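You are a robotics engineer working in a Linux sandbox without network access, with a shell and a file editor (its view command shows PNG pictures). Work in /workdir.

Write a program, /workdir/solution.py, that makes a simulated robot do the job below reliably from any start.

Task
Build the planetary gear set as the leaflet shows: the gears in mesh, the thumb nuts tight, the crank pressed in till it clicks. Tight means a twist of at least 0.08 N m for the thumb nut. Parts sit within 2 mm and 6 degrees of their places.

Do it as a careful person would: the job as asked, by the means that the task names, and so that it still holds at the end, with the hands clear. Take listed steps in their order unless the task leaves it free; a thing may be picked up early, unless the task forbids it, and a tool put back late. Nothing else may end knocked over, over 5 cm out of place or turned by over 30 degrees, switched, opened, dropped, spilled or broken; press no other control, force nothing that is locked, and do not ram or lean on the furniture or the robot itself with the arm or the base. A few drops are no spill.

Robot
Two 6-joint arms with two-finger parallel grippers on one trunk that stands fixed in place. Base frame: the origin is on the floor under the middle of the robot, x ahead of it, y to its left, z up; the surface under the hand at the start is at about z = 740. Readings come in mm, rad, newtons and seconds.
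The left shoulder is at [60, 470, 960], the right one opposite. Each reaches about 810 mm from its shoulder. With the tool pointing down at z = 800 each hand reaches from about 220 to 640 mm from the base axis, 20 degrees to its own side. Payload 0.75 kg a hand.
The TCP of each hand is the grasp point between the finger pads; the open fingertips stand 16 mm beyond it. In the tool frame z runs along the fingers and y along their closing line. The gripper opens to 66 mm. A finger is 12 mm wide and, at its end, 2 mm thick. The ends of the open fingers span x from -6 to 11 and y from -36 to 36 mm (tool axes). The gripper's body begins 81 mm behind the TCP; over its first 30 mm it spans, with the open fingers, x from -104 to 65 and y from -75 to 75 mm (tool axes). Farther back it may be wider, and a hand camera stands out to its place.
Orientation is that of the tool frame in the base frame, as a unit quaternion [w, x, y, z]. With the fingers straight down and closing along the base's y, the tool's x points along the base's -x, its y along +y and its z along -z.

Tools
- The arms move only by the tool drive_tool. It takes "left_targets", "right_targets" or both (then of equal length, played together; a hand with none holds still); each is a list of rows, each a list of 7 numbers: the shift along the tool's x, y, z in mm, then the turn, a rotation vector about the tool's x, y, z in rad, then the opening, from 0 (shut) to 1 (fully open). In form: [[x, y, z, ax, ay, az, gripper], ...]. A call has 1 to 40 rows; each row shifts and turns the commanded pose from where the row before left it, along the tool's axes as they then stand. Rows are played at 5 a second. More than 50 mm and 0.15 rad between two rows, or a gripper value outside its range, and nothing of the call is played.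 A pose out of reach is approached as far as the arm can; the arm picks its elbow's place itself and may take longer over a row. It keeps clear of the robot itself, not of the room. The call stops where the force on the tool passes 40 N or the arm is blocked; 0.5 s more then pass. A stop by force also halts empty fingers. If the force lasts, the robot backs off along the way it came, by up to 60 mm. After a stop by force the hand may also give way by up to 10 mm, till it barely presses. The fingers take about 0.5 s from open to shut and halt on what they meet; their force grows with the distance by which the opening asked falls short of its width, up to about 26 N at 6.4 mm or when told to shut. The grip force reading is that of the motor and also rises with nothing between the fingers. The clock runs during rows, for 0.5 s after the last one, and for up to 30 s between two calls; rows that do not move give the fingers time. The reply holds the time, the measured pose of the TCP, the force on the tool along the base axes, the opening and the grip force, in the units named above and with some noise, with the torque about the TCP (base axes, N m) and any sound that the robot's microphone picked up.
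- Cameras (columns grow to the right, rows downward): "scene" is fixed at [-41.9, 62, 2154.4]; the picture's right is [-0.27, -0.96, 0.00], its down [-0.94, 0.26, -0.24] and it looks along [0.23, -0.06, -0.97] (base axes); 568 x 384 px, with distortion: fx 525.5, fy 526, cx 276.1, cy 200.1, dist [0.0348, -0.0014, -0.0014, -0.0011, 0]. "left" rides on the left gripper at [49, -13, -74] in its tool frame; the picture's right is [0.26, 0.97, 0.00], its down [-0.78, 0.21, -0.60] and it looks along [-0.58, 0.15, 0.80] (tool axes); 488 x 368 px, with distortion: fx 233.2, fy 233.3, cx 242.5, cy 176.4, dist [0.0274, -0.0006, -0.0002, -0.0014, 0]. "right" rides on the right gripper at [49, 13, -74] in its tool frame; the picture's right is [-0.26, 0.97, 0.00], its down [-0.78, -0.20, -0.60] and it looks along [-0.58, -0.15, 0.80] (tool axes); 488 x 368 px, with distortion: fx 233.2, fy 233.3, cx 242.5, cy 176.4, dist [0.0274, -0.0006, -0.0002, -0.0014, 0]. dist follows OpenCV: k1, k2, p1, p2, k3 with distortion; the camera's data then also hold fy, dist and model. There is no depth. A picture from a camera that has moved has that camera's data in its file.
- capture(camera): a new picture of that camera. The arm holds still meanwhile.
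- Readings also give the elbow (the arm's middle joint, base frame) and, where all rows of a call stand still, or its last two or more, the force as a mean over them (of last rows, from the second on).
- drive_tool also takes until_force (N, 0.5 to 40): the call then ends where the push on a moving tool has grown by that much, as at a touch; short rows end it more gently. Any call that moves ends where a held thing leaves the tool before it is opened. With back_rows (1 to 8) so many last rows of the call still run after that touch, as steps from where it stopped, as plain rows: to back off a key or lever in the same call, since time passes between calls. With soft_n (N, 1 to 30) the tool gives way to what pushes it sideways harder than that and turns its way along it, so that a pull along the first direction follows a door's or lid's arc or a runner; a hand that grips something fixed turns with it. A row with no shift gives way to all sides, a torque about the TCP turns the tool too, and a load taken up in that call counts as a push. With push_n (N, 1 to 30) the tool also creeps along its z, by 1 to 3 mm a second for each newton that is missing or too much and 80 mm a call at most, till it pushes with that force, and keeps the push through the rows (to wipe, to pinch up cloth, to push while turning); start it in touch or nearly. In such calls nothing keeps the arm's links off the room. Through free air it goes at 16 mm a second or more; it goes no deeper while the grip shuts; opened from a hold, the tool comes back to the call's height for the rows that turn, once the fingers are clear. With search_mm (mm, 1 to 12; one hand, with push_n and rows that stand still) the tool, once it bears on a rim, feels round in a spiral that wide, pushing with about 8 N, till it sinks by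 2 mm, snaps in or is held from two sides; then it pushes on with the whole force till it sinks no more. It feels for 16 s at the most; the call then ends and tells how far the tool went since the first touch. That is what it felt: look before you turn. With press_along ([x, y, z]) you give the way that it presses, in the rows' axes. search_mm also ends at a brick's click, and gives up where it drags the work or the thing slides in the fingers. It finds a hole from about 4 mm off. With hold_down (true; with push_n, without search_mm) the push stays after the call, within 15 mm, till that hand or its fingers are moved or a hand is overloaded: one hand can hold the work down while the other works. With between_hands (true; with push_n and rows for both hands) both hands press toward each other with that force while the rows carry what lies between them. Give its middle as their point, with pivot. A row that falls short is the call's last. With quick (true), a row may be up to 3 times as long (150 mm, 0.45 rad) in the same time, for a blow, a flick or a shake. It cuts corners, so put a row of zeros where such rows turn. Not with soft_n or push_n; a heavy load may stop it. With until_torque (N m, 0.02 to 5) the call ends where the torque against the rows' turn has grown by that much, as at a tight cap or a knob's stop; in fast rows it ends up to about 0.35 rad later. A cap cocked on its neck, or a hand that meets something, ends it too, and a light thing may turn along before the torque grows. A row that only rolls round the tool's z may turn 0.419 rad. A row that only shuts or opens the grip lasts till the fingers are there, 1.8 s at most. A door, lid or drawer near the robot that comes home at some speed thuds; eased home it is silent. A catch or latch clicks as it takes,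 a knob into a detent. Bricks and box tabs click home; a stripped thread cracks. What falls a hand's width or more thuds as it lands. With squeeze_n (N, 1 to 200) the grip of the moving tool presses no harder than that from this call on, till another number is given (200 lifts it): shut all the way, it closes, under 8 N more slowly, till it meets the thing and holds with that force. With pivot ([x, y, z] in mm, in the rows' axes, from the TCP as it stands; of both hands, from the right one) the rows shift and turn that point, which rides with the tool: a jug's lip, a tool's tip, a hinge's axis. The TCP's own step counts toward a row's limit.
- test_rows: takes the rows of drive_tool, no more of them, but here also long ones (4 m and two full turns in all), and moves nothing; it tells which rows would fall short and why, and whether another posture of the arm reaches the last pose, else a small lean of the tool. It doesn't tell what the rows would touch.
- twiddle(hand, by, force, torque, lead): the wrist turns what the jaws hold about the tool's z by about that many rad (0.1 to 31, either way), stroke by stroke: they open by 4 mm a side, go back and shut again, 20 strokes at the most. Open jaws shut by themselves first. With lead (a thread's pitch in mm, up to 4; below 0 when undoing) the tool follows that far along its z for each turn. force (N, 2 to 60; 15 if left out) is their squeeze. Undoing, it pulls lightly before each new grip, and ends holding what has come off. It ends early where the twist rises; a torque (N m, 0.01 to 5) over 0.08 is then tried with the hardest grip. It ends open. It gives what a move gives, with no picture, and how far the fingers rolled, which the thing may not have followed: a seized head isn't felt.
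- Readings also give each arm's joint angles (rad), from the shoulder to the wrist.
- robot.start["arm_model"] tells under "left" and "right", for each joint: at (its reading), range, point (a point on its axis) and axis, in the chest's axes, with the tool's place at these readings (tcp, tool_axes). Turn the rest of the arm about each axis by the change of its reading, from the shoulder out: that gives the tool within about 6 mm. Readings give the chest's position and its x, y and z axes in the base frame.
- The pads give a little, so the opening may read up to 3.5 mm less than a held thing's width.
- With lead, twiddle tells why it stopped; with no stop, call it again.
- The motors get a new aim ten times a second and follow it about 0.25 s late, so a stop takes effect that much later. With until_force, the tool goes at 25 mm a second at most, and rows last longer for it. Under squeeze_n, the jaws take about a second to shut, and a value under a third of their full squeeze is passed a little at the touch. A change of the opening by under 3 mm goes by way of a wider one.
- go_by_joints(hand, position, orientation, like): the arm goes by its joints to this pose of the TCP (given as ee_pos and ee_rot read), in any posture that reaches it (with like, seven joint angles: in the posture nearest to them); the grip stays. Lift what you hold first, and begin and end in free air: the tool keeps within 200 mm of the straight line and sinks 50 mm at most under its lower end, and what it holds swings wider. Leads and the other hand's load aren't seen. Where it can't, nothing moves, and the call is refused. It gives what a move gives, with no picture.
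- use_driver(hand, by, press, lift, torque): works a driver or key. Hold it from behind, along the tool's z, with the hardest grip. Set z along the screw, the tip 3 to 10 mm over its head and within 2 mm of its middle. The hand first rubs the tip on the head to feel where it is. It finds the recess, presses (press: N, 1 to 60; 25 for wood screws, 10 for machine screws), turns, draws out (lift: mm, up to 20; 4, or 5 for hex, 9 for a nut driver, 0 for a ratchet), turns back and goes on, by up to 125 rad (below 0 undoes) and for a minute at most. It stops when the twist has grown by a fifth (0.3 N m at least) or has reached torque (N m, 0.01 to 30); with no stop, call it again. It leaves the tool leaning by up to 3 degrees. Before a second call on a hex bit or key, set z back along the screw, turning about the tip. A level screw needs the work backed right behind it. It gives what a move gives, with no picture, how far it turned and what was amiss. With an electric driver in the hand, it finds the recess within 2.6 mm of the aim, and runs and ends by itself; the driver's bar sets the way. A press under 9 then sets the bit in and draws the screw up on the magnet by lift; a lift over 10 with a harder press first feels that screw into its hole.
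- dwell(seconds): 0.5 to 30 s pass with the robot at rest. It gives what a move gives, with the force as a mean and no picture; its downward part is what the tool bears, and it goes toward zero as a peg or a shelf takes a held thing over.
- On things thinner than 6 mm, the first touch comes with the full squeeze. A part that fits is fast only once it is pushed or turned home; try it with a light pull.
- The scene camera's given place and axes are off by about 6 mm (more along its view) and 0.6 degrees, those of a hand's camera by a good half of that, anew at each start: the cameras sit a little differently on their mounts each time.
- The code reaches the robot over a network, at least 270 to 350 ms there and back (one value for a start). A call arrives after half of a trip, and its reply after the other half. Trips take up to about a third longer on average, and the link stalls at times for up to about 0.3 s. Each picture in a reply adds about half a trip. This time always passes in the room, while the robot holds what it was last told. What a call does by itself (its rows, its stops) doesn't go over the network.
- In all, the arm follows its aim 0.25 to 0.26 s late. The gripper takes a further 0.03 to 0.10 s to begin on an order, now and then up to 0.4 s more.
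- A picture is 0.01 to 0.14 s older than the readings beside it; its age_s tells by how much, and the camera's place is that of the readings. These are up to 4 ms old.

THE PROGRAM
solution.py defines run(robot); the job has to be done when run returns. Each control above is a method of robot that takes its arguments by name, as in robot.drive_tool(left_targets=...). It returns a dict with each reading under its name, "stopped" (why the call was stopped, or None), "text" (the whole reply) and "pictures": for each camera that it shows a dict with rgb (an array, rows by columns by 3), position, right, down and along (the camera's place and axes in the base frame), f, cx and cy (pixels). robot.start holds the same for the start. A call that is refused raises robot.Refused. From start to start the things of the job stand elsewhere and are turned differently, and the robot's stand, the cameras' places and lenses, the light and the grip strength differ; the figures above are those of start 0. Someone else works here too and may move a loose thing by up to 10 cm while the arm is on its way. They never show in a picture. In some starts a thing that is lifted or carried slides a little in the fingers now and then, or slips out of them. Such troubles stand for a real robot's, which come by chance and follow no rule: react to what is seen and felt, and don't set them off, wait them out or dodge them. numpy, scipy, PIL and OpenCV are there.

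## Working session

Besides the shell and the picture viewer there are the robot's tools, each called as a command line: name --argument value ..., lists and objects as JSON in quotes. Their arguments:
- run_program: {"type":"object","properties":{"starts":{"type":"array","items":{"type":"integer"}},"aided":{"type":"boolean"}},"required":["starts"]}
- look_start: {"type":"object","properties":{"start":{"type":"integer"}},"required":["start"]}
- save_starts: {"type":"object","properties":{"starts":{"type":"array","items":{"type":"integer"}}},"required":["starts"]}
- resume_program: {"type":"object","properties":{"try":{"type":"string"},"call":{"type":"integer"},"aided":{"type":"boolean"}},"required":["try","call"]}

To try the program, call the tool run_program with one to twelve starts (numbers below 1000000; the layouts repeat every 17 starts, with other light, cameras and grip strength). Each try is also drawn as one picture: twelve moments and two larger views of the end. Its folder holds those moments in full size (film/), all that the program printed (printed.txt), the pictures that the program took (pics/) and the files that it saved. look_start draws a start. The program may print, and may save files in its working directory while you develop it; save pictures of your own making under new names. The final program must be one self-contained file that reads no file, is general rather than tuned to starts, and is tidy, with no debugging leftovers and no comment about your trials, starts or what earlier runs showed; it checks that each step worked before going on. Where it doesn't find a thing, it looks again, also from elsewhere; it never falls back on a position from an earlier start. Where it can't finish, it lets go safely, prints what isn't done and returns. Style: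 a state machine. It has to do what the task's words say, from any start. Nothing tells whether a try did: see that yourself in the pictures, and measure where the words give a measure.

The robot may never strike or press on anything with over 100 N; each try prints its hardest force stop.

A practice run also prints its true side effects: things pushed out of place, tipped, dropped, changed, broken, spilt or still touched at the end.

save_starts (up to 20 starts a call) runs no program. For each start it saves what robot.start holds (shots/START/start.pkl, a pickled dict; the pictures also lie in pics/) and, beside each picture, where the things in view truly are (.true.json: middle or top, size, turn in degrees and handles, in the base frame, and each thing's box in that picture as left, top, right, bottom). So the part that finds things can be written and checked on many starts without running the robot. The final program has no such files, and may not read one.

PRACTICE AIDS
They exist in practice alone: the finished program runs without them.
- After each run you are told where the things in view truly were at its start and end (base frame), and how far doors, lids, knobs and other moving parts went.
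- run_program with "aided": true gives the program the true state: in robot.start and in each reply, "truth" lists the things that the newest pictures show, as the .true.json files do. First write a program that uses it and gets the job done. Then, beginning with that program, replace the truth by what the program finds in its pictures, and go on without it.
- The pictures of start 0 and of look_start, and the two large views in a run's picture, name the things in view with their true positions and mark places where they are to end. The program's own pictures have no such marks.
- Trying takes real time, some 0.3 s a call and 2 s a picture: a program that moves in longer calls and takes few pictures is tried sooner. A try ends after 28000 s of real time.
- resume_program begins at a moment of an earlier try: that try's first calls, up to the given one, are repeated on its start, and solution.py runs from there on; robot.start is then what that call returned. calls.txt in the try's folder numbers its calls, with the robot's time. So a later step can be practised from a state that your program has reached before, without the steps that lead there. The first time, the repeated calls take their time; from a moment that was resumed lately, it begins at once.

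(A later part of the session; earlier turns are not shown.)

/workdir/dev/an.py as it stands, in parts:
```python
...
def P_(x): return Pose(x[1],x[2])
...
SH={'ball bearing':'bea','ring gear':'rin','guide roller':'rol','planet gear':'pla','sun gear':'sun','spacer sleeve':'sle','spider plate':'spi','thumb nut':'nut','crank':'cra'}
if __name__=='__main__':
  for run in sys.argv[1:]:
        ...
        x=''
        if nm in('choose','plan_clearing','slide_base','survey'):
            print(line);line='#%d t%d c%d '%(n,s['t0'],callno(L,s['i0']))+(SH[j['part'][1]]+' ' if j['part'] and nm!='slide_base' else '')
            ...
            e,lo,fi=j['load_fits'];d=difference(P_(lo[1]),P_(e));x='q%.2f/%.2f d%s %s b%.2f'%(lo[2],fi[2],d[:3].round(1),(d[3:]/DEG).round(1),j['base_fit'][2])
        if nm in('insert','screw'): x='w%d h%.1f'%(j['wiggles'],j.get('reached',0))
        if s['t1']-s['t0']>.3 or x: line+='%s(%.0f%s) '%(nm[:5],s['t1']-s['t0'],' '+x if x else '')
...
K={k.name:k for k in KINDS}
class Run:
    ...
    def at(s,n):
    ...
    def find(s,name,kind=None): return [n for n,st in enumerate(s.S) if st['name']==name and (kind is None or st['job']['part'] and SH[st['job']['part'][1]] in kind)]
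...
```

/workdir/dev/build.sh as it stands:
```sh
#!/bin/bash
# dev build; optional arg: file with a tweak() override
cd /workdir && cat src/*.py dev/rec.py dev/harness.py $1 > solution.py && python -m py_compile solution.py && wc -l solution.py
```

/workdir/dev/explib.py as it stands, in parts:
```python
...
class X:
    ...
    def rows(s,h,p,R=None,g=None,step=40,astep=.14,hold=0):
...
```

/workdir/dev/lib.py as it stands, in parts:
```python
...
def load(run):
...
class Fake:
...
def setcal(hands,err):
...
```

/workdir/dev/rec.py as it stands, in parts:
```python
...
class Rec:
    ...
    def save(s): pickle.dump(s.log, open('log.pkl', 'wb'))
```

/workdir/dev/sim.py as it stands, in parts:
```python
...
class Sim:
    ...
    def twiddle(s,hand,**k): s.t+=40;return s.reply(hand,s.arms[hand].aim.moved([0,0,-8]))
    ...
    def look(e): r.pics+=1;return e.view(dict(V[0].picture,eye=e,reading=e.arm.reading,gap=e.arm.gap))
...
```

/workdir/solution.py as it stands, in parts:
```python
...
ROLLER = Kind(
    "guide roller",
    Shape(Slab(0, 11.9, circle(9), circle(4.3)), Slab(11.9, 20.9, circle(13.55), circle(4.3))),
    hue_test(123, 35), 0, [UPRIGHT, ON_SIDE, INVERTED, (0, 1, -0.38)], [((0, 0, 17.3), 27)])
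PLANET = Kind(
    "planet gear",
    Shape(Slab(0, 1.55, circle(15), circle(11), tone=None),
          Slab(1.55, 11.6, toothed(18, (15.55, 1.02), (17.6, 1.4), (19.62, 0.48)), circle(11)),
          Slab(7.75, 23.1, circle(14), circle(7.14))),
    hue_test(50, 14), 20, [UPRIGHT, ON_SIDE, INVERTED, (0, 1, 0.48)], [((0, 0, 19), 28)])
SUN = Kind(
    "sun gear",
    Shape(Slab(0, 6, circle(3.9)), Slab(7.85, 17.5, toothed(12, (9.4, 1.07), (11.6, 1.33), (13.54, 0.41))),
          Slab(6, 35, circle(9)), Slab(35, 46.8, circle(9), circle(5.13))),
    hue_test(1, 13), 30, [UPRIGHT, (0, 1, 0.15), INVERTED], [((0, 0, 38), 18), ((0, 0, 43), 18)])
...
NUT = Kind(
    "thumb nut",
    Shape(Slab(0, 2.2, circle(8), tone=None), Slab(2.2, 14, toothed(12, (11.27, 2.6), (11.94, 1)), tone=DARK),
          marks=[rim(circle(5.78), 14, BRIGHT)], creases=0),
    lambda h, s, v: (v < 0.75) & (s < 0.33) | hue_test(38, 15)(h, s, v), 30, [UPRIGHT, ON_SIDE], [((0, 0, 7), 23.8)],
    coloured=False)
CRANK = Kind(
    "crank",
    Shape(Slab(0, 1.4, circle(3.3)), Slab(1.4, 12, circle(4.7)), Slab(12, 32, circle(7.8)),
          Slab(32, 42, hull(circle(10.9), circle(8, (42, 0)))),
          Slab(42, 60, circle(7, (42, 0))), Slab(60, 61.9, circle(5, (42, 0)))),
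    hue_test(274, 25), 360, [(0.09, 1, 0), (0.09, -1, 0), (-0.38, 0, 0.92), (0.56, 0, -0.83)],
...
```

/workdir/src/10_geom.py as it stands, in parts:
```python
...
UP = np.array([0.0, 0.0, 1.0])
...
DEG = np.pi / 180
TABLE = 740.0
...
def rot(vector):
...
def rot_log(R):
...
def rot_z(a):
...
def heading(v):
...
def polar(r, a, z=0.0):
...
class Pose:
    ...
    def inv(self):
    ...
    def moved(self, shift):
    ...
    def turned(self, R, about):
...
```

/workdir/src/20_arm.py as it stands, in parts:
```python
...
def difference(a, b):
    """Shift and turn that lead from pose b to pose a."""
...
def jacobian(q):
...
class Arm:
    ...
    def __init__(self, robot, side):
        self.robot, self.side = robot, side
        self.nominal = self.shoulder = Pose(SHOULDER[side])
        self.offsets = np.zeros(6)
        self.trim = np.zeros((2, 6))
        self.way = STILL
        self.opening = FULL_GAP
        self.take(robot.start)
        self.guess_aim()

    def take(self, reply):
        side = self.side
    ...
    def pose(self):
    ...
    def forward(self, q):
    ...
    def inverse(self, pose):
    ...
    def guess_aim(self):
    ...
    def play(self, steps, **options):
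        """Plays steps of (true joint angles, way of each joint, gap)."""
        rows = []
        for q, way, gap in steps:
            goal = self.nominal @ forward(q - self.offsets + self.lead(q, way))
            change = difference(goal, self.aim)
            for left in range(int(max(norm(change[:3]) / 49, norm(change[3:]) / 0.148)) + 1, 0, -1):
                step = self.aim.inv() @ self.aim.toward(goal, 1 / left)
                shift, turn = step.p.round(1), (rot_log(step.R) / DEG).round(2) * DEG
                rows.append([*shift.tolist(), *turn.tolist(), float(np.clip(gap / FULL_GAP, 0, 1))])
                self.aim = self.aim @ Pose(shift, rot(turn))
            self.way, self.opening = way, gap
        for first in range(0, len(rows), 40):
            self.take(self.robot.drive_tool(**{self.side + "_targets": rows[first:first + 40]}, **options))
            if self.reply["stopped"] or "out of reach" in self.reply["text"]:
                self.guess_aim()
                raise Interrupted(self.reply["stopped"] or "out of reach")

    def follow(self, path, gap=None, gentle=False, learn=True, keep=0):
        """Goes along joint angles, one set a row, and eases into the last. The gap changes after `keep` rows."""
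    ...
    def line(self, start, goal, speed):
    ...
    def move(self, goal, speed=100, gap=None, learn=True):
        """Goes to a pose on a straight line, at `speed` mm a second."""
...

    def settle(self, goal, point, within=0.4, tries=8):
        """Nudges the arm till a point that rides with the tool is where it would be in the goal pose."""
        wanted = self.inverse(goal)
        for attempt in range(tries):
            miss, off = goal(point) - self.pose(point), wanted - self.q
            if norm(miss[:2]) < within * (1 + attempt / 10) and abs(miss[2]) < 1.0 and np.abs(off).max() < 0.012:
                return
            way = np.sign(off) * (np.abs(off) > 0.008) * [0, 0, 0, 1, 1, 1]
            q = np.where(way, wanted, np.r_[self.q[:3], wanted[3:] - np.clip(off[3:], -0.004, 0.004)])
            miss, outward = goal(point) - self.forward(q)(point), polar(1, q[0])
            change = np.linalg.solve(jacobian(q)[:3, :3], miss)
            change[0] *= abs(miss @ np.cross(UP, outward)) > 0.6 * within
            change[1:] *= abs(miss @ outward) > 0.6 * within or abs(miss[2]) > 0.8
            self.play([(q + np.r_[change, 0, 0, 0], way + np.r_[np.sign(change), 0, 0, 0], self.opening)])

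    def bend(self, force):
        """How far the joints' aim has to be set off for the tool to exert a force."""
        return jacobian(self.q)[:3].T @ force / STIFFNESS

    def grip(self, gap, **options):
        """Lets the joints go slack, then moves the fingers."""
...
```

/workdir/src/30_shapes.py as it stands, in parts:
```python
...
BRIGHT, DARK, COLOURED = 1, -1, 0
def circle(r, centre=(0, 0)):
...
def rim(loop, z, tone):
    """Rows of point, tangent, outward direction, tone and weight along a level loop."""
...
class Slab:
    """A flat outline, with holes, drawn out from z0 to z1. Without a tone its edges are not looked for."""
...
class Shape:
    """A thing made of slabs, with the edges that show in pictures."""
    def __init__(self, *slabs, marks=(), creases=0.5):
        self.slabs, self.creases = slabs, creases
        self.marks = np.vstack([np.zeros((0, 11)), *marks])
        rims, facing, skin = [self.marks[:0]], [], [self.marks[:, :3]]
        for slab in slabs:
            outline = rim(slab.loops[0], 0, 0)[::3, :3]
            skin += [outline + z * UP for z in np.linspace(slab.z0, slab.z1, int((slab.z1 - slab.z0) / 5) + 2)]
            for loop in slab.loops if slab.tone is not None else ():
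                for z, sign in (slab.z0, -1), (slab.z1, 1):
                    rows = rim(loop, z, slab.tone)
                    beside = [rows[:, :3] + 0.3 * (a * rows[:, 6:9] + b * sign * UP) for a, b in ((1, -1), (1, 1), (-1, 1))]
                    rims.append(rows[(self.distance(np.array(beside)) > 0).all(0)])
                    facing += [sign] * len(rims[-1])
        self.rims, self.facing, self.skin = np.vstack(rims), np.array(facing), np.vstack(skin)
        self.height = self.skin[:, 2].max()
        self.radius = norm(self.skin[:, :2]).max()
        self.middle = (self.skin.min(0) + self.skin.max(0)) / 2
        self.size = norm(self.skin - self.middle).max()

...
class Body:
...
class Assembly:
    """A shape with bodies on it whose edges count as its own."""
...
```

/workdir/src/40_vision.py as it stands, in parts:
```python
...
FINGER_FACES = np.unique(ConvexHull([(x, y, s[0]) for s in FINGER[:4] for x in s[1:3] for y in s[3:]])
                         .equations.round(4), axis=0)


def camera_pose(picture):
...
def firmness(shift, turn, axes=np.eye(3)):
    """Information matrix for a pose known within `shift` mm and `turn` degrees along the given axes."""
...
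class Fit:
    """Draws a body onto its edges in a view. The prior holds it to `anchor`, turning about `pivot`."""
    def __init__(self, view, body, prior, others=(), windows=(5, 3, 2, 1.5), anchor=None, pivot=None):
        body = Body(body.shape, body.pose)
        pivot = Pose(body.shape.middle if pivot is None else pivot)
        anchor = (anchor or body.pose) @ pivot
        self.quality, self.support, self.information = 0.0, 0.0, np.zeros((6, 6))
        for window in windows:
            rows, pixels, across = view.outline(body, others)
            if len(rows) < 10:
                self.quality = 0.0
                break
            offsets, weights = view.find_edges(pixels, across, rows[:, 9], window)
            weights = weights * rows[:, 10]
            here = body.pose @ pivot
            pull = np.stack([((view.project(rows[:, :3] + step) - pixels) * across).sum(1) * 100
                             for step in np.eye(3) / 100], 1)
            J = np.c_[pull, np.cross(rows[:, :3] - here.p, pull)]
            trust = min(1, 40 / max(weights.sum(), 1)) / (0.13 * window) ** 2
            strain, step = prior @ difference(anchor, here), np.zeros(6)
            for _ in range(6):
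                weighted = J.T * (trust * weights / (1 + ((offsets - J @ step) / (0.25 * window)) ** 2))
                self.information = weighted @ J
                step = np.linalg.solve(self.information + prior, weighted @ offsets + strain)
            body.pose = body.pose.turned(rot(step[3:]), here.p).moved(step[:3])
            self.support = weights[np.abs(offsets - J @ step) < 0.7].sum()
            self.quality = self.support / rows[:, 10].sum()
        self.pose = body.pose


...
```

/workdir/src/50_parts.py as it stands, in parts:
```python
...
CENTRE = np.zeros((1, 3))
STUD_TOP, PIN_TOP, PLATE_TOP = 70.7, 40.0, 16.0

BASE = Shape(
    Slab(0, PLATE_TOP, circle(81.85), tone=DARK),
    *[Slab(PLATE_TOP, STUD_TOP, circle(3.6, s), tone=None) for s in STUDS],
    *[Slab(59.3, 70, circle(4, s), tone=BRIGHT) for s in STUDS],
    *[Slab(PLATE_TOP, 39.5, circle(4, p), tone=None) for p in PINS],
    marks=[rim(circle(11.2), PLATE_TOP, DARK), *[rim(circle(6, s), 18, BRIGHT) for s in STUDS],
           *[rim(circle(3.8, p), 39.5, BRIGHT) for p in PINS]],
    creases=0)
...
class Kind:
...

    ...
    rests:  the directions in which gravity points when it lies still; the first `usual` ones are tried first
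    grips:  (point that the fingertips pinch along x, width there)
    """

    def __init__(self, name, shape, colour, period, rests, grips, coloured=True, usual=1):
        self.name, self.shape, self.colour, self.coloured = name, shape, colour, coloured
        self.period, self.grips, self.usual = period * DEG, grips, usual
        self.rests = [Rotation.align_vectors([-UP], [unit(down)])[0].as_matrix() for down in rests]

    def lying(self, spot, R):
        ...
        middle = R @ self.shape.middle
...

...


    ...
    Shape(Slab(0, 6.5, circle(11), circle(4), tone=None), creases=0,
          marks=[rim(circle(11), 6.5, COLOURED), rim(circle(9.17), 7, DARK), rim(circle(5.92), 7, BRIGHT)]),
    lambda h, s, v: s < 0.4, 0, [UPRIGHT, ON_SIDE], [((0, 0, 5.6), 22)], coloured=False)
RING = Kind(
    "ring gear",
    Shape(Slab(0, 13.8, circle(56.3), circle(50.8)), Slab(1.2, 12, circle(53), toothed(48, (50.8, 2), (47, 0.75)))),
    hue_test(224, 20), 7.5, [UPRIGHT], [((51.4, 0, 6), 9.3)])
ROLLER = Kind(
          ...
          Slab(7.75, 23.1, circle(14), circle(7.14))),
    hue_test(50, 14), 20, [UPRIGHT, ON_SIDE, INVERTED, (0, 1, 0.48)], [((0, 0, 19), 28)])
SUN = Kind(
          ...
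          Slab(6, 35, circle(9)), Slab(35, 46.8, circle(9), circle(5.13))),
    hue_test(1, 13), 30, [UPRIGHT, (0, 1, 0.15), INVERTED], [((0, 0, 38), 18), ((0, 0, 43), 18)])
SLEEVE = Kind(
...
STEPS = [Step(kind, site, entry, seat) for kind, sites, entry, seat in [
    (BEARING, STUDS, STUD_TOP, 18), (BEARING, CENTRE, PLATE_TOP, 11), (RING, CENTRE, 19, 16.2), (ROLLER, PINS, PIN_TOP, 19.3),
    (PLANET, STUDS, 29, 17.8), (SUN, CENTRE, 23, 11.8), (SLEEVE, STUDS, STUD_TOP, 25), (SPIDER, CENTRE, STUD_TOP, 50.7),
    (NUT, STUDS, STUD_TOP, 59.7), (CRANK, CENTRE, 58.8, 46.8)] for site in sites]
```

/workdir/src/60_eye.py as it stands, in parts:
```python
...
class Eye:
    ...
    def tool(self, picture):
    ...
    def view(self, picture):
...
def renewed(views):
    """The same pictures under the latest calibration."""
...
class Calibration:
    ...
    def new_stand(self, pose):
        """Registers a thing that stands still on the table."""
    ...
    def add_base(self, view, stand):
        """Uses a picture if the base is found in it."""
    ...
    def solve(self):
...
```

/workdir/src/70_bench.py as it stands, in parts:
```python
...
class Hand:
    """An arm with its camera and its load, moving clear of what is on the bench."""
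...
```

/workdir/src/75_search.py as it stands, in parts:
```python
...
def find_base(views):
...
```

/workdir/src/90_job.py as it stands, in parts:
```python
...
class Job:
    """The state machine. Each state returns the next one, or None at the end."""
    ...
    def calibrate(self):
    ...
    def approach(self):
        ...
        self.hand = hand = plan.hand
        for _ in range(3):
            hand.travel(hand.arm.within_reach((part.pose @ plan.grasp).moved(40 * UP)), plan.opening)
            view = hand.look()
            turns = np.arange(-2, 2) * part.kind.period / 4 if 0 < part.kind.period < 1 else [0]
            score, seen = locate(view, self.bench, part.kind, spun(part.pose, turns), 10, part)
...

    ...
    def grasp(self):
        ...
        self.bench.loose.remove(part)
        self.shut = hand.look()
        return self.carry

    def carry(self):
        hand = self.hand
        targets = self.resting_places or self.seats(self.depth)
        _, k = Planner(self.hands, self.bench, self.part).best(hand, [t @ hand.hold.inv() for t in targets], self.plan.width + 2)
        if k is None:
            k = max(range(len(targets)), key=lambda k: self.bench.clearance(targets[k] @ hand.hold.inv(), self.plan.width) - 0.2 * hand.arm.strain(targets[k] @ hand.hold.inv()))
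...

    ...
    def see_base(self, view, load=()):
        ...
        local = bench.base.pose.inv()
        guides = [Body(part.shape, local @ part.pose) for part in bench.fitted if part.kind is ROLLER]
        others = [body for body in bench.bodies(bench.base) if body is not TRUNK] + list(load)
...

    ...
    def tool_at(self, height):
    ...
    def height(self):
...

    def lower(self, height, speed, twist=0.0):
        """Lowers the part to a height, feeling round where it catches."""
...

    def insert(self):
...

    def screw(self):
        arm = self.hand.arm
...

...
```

```bash
cd /workdir && python - <<'EOF'
f='/workdir/src/50_parts.py';s=open(f).read()
s=s.replace('Slab(59.3, 70, circle(4, s), tone=BRIGHT)','Slab(58.5, 69.6, circle(4, s), tone=BRIGHT)').replace('Slab(PLATE_TOP, 39.5, circle(4, p), tone=None)','Slab(PLATE_TOP, 38.5, circle(4, p), tone=None)').replace('rim(circle(3.8, p), 39.5','rim(circle(3.87, p), 38.5')
s=s.replace('70.7, 40.0, 16.0','70.7, 39.5, 16.0').replace('rim(circle(6, s), 18,','rim(circle(6, s), 17.9,').replace('Slab(0, PLATE_TOP, circle(81.85), tone=DARK)','Slab(0.3, PLATE_TOP, circle(81.85), tone=DARK)')
s=s.replace('rim(circle(11), 6.5, COLOURED), rim(circle(9.17), 7, DARK), rim(circle(5.92), 7, BRIGHT)','rim(circle(11), 6.6, COLOURED), rim(circle(8.96), 7, DARK), rim(circle(6), 6.6, BRIGHT)')
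s=s.replace('''    grips:  (point that the fingertips pinch along x, width there)
    """

    def __init__(self, name, shape, colour, period, rests, grips, coloured=True, usual=1):
        self.name, self.shape, self.colour, self.coloured = name, shape, colour, coloured
''','''    grips:  (point that the fingertips pinch along x, width there)
    gear:   whether its second slab has teeth, which are left out of the guide that shows where the base is
    """

    def __init__(self, name, shape, colour, period, rests, grips, coloured=True, usual=1, gear=False):
        self.name, self.shape, self.colour, self.coloured, self.gear = name, shape, colour, coloured, gear
        self.guide = Shape(shape.slabs[0], *shape.slabs[2:]) if gear else shape
''')
s=s.replace('[((51.4, 0, 6), 9.3)])','[((51.4, 0, 6), 9.3)], gear=True)').replace('[((0, 0, 19), 28)])','[((0, 0, 19), 28)], gear=True)').replace('((0, 0, 43), 18)])','((0, 0, 43), 18)], gear=True)')
open(f,'w').write(s)
f='/workdir/src/40_vision.py';s=open(f).read()
old=s[s.index('            J = np.c_[pull'):s.index('            self.support = ')]
new='''            J = np.c_[pull, np.cross(rows[:, :3] - here.p, pull), np.ones(len(rows))]
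            trust = min(1, 40 / max(weights.sum(), 1)) / (0.13 * window) ** 2
            strain, step = np.r_[prior @ difference(anchor, here), 0], np.zeros(7)
            for _ in range(6):
                weighted = J.T * (trust * weights / (1 + ((offsets - J @ step) / (0.25 * window)) ** 2))
                gain = weighted @ J + np.diag([0] * 6 + [BLOAT ** -2])
                step = np.linalg.solve(gain + np.pad(prior, (0, 1)), weighted @ offsets + strain)
            self.information = (gain - np.outer(gain[6], gain[6]) / gain[6, 6])[:6, :6]
            body.pose = body.pose.turned(rot(step[3:6]), here.p).moved(step[:3])
'''
s=s.replace(old,new).replace('''                         .equations.round(4), axis=0)
''','''                         .equations.round(4), axis=0)
BLOAT = 0.3  # px by which blur and glare make a thing look wider or narrower
''')
open(f,'w').write(s)
EOF
cat > dev/t_replay.py <<'EOF'
"recalibrates from a run's pictures and reports free base fits"
import sys; sys.path.insert(0,'dev')
from an import *
def recal(R):
    f=f'/tmp/cal{R.name}.npy'
    if not os.path.exists(f):
        r=Fake();r.start=R.L[0][2];j=Job(r);E={h.side:h.eye for h in j.hands}
        mine=lambda n:[E[v.picture['cam']].view(dict(v.picture,eye=E[v.picture['cam']])) for v in R.at(n)[1]]
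        j.views=mine(0);rest=mine(1);j.bench.base=Body(BASE,find_base(j.views));look=Hand.look;Hand.look=lambda s,*a:renewed([rest.pop(0)])[0];j.calibrate();Hand.look=look
        for n in R.find('slide_base'):
            V=mine(n);st=j.calibration.new_stand(R.bench.base.pose)
            for v in V: j.calibration.add_base(renewed([v])[0],st)
        np.save(f,j.calibration.errors)
    return np.load(f)
if __name__=='__main__':
  for run in sys.argv[1:]:
    R=Run(run);err=recal(R);O=[]
    for n,st in enumerate(R.S):
        if st['name'] not in('sight','inspect') or len(st['fitted'])>11: continue
        st,V=R.at(n);b=R.bench;setcal(list(R.H.values()),err);v=renewed(V)[0]
        if not O: base=Pose([*b.base.pose.p[:2],TABLE],rot_z(heading(b.base.pose.R[:,0])))
        loc=[Pose(s.site+s.seat*UP) for s in STEPS];guides=[Body(p.kind.guide,l) for p,l in zip(b.fitted,loc) if p.kind is not RING or len(b.fitted)>7]
        others=[Body(p.shape,base@l) for p,l in zip(b.fitted,loc)]+([Body(K[st['job']['part'][1]].shape,v.tool@P_(st['hold']))] if st['name']=='sight' else [])
        f=Fit(v,Body(Assembly(BASE,guides),base),firmness(3,(1,1,3)),others,(8,6,4,3,2,1.5))
        g=Fit(v,Body(Assembly(BASE,guides),base),firmness((3,3,.5),(.15,.15,3)),others,(8,6,4,3,2,1.5));base=Pose([*g.pose.p[:2],TABLE],rot_z(heading(g.pose.R[:,0])))
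        ax=rot_z(heading(v.tool.R[:,1])-np.pi/2)
        O.append([v.picture['cam']=='left',*f.pose.p-[0,0,740],*(rot_log(f.pose.R@base.R.T)@ax/DEG)[:2],heading(f.pose.R[:,0])/DEG,f.quality,*g.pose.p-[0,0,740],heading(g.pose.R[:,0])/DEG,g.quality])
        if len(sys.argv)==2: print(n,st['name'][0],np.array(O[-1]))
    O=np.array(O);print(run,'mean',O.mean(0)[3:],'\n   sd',O.std(0)[1:])
EOF
rm -f /tmp/cal0*; export OMP_NUM_THREADS=1; python dev/t_replay.py 010_start0 > /tmp/o1 & python dev/t_replay.py 010_start{7,9} ; wait; cat /tmp/o1
```

```text
010_start7 mean [  0.25   0.02   0.11 118.81   0.8  380.87  55.54   0.22 118.85   0.8 ] 
   sd [0.31 0.63 0.61 0.11 0.15 0.35 0.12 0.32 0.63 0.55 0.31 0.12]
010_start9 mean [  0.09   0.01  -0.03   1.49   0.8  396.64 -46.18   0.1    1.48   0.8 ] 
   sd [0.16 0.24 0.47 0.11 0.12 0.12 0.1  0.15 0.22 0.44 0.13 0.09]
10 s [  1.   392.39  43.12   0.3    0.11   0.17 122.41   0.85 392.39  43.11   0.3  122.4    0.85]
13 i [  1.   392.36  43.19   0.15   0.02   0.06 122.27   0.87 392.36  43.18   0.15 122.26   0.87]
18 s [  1.   392.48  43.05   0.43   0.04   0.12 122.3    0.89 392.49  43.04   0.41 122.3    0.89]
21 i [  1.   393.02  42.59  -0.44   0.04  -0.01 122.3    0.92 393.01  42.59  -0.41 122.3    0.92]
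26 s [  1.   392.28  43.07   0.93  -0.06   0.04 122.18   0.91 392.29  43.05   0.87 122.19   0.91]
29 i [  1.   392.45  43.12   0.51  -0.01   0.03 122.3    0.93 392.46  43.11   0.47 122.3    0.93]
34 s [  1.   392.74  43.32   0.48  -0.03  -0.01 122.3    0.87 392.75  43.33   0.45 122.3    0.88]
37 i [  1.   391.43  44.69  -1.12   0.21   0.15 122.56   0.82 391.43  44.68  -1.03 122.52   0.8 ]
42 s [  0.   391.69  43.87   0.51  -0.12   0.2  122.49   0.84 391.72  43.93   0.47 122.48   0.83]
45 i [  0.   391.32  43.64  -0.18  -0.08   0.21 122.45   0.89 391.31  43.67  -0.16 122.47   0.89]
50 s [  1.   392.34  43.47  -0.04  -0.03  -0.01 122.18   0.8  392.34  43.48  -0.03 122.17   0.8 ]
53 i [  1.   391.94  43.68  -0.13  -0.23   0.03 122.14   0.77 391.98  43.75  -0.15 122.13   0.77]
58 s [  1.   391.68  43.8    0.6   -0.01   0.06 122.38   0.94 391.7   43.79   0.55 122.38   0.95]
61 i [  1.   391.7   44.13   0.88   0.12   0.12 122.3    0.8  391.75  44.09   0.74 122.28   0.8 ]
66 s [  1.   391.45  43.68   0.77  -0.1    0.04 122.43   0.74 391.47  43.64   0.67 122.44   0.74]
69 i [  1.   391.12  44.57  -0.38   0.28  -0.16 122.57   0.71 391.03  44.65  -0.17 122.56   0.7 ]
74 s [  0.   391.55  43.38   0.58  -0.08   0.14 122.42   0.75 391.59  43.41   0.52 122.46   0.75]
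77 i [  0.   391.27  43.86   0.15   0.04   0.12 122.46   0.76 391.3   43.89   0.11 122.47   0.76]
82 s [  0.   391.81  43.73   1.06   0.03   0.02 122.34   0.62 391.83  43.75   1.   122.33   0.62]
85 i [  0.   391.2   44.    -0.26   0.11   0.09 122.31   0.67 391.21  43.99  -0.22 122.3    0.68]
90 s [  0.   392.18  43.21   0.66   0.15  -0.02 122.3    0.61 392.16  43.2    0.6  122.27   0.6 ]
93 i [  0.   390.84  43.01  -0.16   0.2    0.08 121.65   0.64 390.84  43.    -0.12 121.76   0.62]
98 s [  1.   390.8   43.41   0.76   0.01  -0.02 121.98   0.62 390.82  43.4    0.68 121.99   0.62]
010_start0 mean [  0.26   0.03   0.06 122.3    0.79 391.84  43.55   0.25 122.31   0.79] 
   sd [0.6  0.49 0.52 0.12 0.08 0.19 0.1  0.6  0.51 0.47 0.18 0.11]
```

```bash
cd /workdir && python - <<'EOF'
f='/workdir/src/30_shapes.py';s=open(f).read()
s=s.replace("outline = rim(slab.loops[0], 0, 0)[::3, :3]","outline = np.vstack([rim(loop, 0, 0) for loop in slab.loops])[::3, :3]")
open(f,'w').write(s)
f='/workdir/src/20_arm.py';s=open(f).read()
s=s.replace("within=0.4, tries=8):","within=0.4, tries=16):").replace("within * (1 + attempt / 10) and abs(miss[2]) < 1.0 and np.abs(off).max() < 0.012:","within * (1 + attempt / 8) and abs(miss[2]) < 1 + attempt / 10 and np.abs(off).max() < 0.012 + attempt / 1000:")
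open(f,'w').write(s)
f='/workdir/src/90_job.py';s=open(f).read()
s=s.replace("guides = [Body(part.shape, local @ part.pose) for part in bench.fitted if part.kind is ROLLER]","guides = [Body(part.kind.guide, local @ part.pose) for part in bench.fitted if part.kind is not CRANK and (part.kind is not RING or len(bench.fitted) > 7)]")
old=s[s.index('    def lower(self'):s.index('    def screw(self)')]
new='''    def lower(self, height, speed, enough):
        """Lowers the part toward a height, rocking it where it catches. Tells whether it got low enough."""
        arm, kind = self.hand.arm, self.part.kind
        goal = arm.pose.moved((height - self.height()) * UP)
        twist = 0.3 * kind.period if kind in (PLANET, SUN) else 1.2 * DEG
        arm.move(goal, speed, learn=False)
        for size in 1, 1.7:
            if self.height() < enough:
                break
            arm.rock(size * 1.2, size * twist, self.hand.hold.p)
            self.wiggles += 1
        return self.height() < enough

    def insert(self):
        step, hand, arm = self.step, self.hand, self.hand.arm
        self.wiggles = 0
        for self.pecks, offset in enumerate([np.zeros(3), *polar(1.2, np.array([0, 3, 1, 4, 2, 5]) * 60 * DEG)]):
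            over, mouth = (self.tool_at(z).moved(offset) for z in (max(self.height() - 3, step.entry + 5), step.entry + 2))
            arm.follow(arm.line(arm.pose, over, 40) + arm.line(over, mouth, 60), gentle=True)
            arm.settle(mouth, hand.hold.p)
            if step.kind is NUT:
                return self.screw
            if self.lower(max(step.entry - 6, self.depth - 1.5), 15, max(step.entry - 2.5, self.depth + 1.3)):
                break
        if self.height() > self.depth + 0.5:
            self.lower(self.depth - 1, 35, self.depth + 1.3)
        self.reached = self.height()
        return self.release

'''
s=s.replace(old,new)
s=s.replace("""        for _ in range(3):
            arm.take(self.robot.twiddle(hand=arm.side, by=31, torque=0.14, lead=1.25))
""","""        for _ in range(3):
            self.hand.look()
            arm.take(self.robot.twiddle(hand=arm.side, by=31, torque=0.14, lead=1.25))
""")
s=s.replace("""        hand = self.hand
        hand.arm.grip(self.plan.width + 4)
""","""        hand = self.hand
        hand.look()
        hand.arm.grip(self.plan.width + 4)
""").replace("        self.shut = hand.look()\n","")
open(f,'w').write(s)
f='/workdir/src/20_arm.py';s=open(f).read()
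s=s.replace("            self.way, self.opening = way, gap\n","            self.goal, self.way, self.opening = q, way, gap\n").replace("        self.guess_aim()\n\n    def take","        self.goal = self.q\n        self.guess_aim()\n\n    def take")
s=s.replace('''    def bend(self, force):''','''    def rock(self, size, twist, point):
        """Keeps pressing toward the last goal while the wrist swings a point about and turns the load round it."""
        goal, way = self.goal, self.way
        tool, swing = self.forward(goal), np.linalg.inv(jacobian(goal)[:2, 3:5])
        path = [goal]
        for k in range(1, 14):
            q = self.inverse(tool.turned(rot_z(twist * math.sin(k * np.pi / 7)), tool(point)))
            path.append(q + np.r_[0, 0, 0, swing @ polar(size, k)[:2], 0])
        path = np.array([*path, goal])
        self.play([(q, np.r_[way[:3], np.sign(step[3:])], self.opening) for q, step in zip(path[1:], np.diff(path, axis=0))])

    def bend(self, force):''')
open(f,'w').write(s)
f='/workdir/dev/an.py';s=open(f).read()
s=s.replace("x='w%d h%.1f'%(j['wiggles'],","x='p%d w%d h%.1f'%(j.get('pecks',0),j['wiggles'],")
open(f,'w').write(s)
EOF
rm /tmp/stock*.pkl; export OMP_NUM_THREADS=1; python dev/sim.py 0 2 & python dev/sim.py 5 9; wait; dev/build.sh
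```

```text
   dropped thumb nut 0.55
5 finish 0 t 729 pics 92 cpu 20 slide[-47. -48.] bea:l0 bea:l0 bea:l0 bea:l10 rin:r5 rol:l0 rol:l10 rol:l15 pla:l0 pla:r15 pla:r5 sun:l25 sle:l0 sle:l5 sle:l0 spi:r15 nut:l0 nut:l0 nut:l20> nut:l0 cra:l29
0 finish 0 t 755 pics 94 cpu 26 slide[-73. -15.] bea:l0 bea:l0 bea:l0 bea:l10 rin:r5 rol:l0 rol:l10 rol:l10 pla:r15 pla:r5 pla:r15 sun:l5 sle:l0 sle:r5 sle:l10 spi:r15 nut:l0 nut:l0 nut:l5> nut:l0 cra:l3> cra:l35(5)
9 finish 0 t 835 pics 96 cpu 24 slide[-31.  26.] bea:l20 bea:l5 bea:l20 bea:l20 rin:r5 rol:r10 rol:r0 rol:l35(4) pla:r0 pla:r0 pla:r5 sun:l15 sle:r10 sle:l5 sle:l35(5) spi:r15 nut:l15> nut:r0 nut:l15> nut:r0 nut:l15> nut:r0 cra:l35(4)
2 finish 0 t 851 pics 102 cpu 26 rol:r0> nut:l0> nut:r0> slide[-135.  -48.] bea:l0 bea:l0 bea:l0 bea:l10 rin:r20 rol:l0 rol:l0 rol:r10 pla:l0 pla:r20 pla:r5 sun:l10 sle:l0 sle:l25 sle:l35(5) spi:r15 nut:l0 nut:l25> nut:l0 nut:l25> nut:l0 cra:l7> cra:l40(4)
1710 solution.py
```

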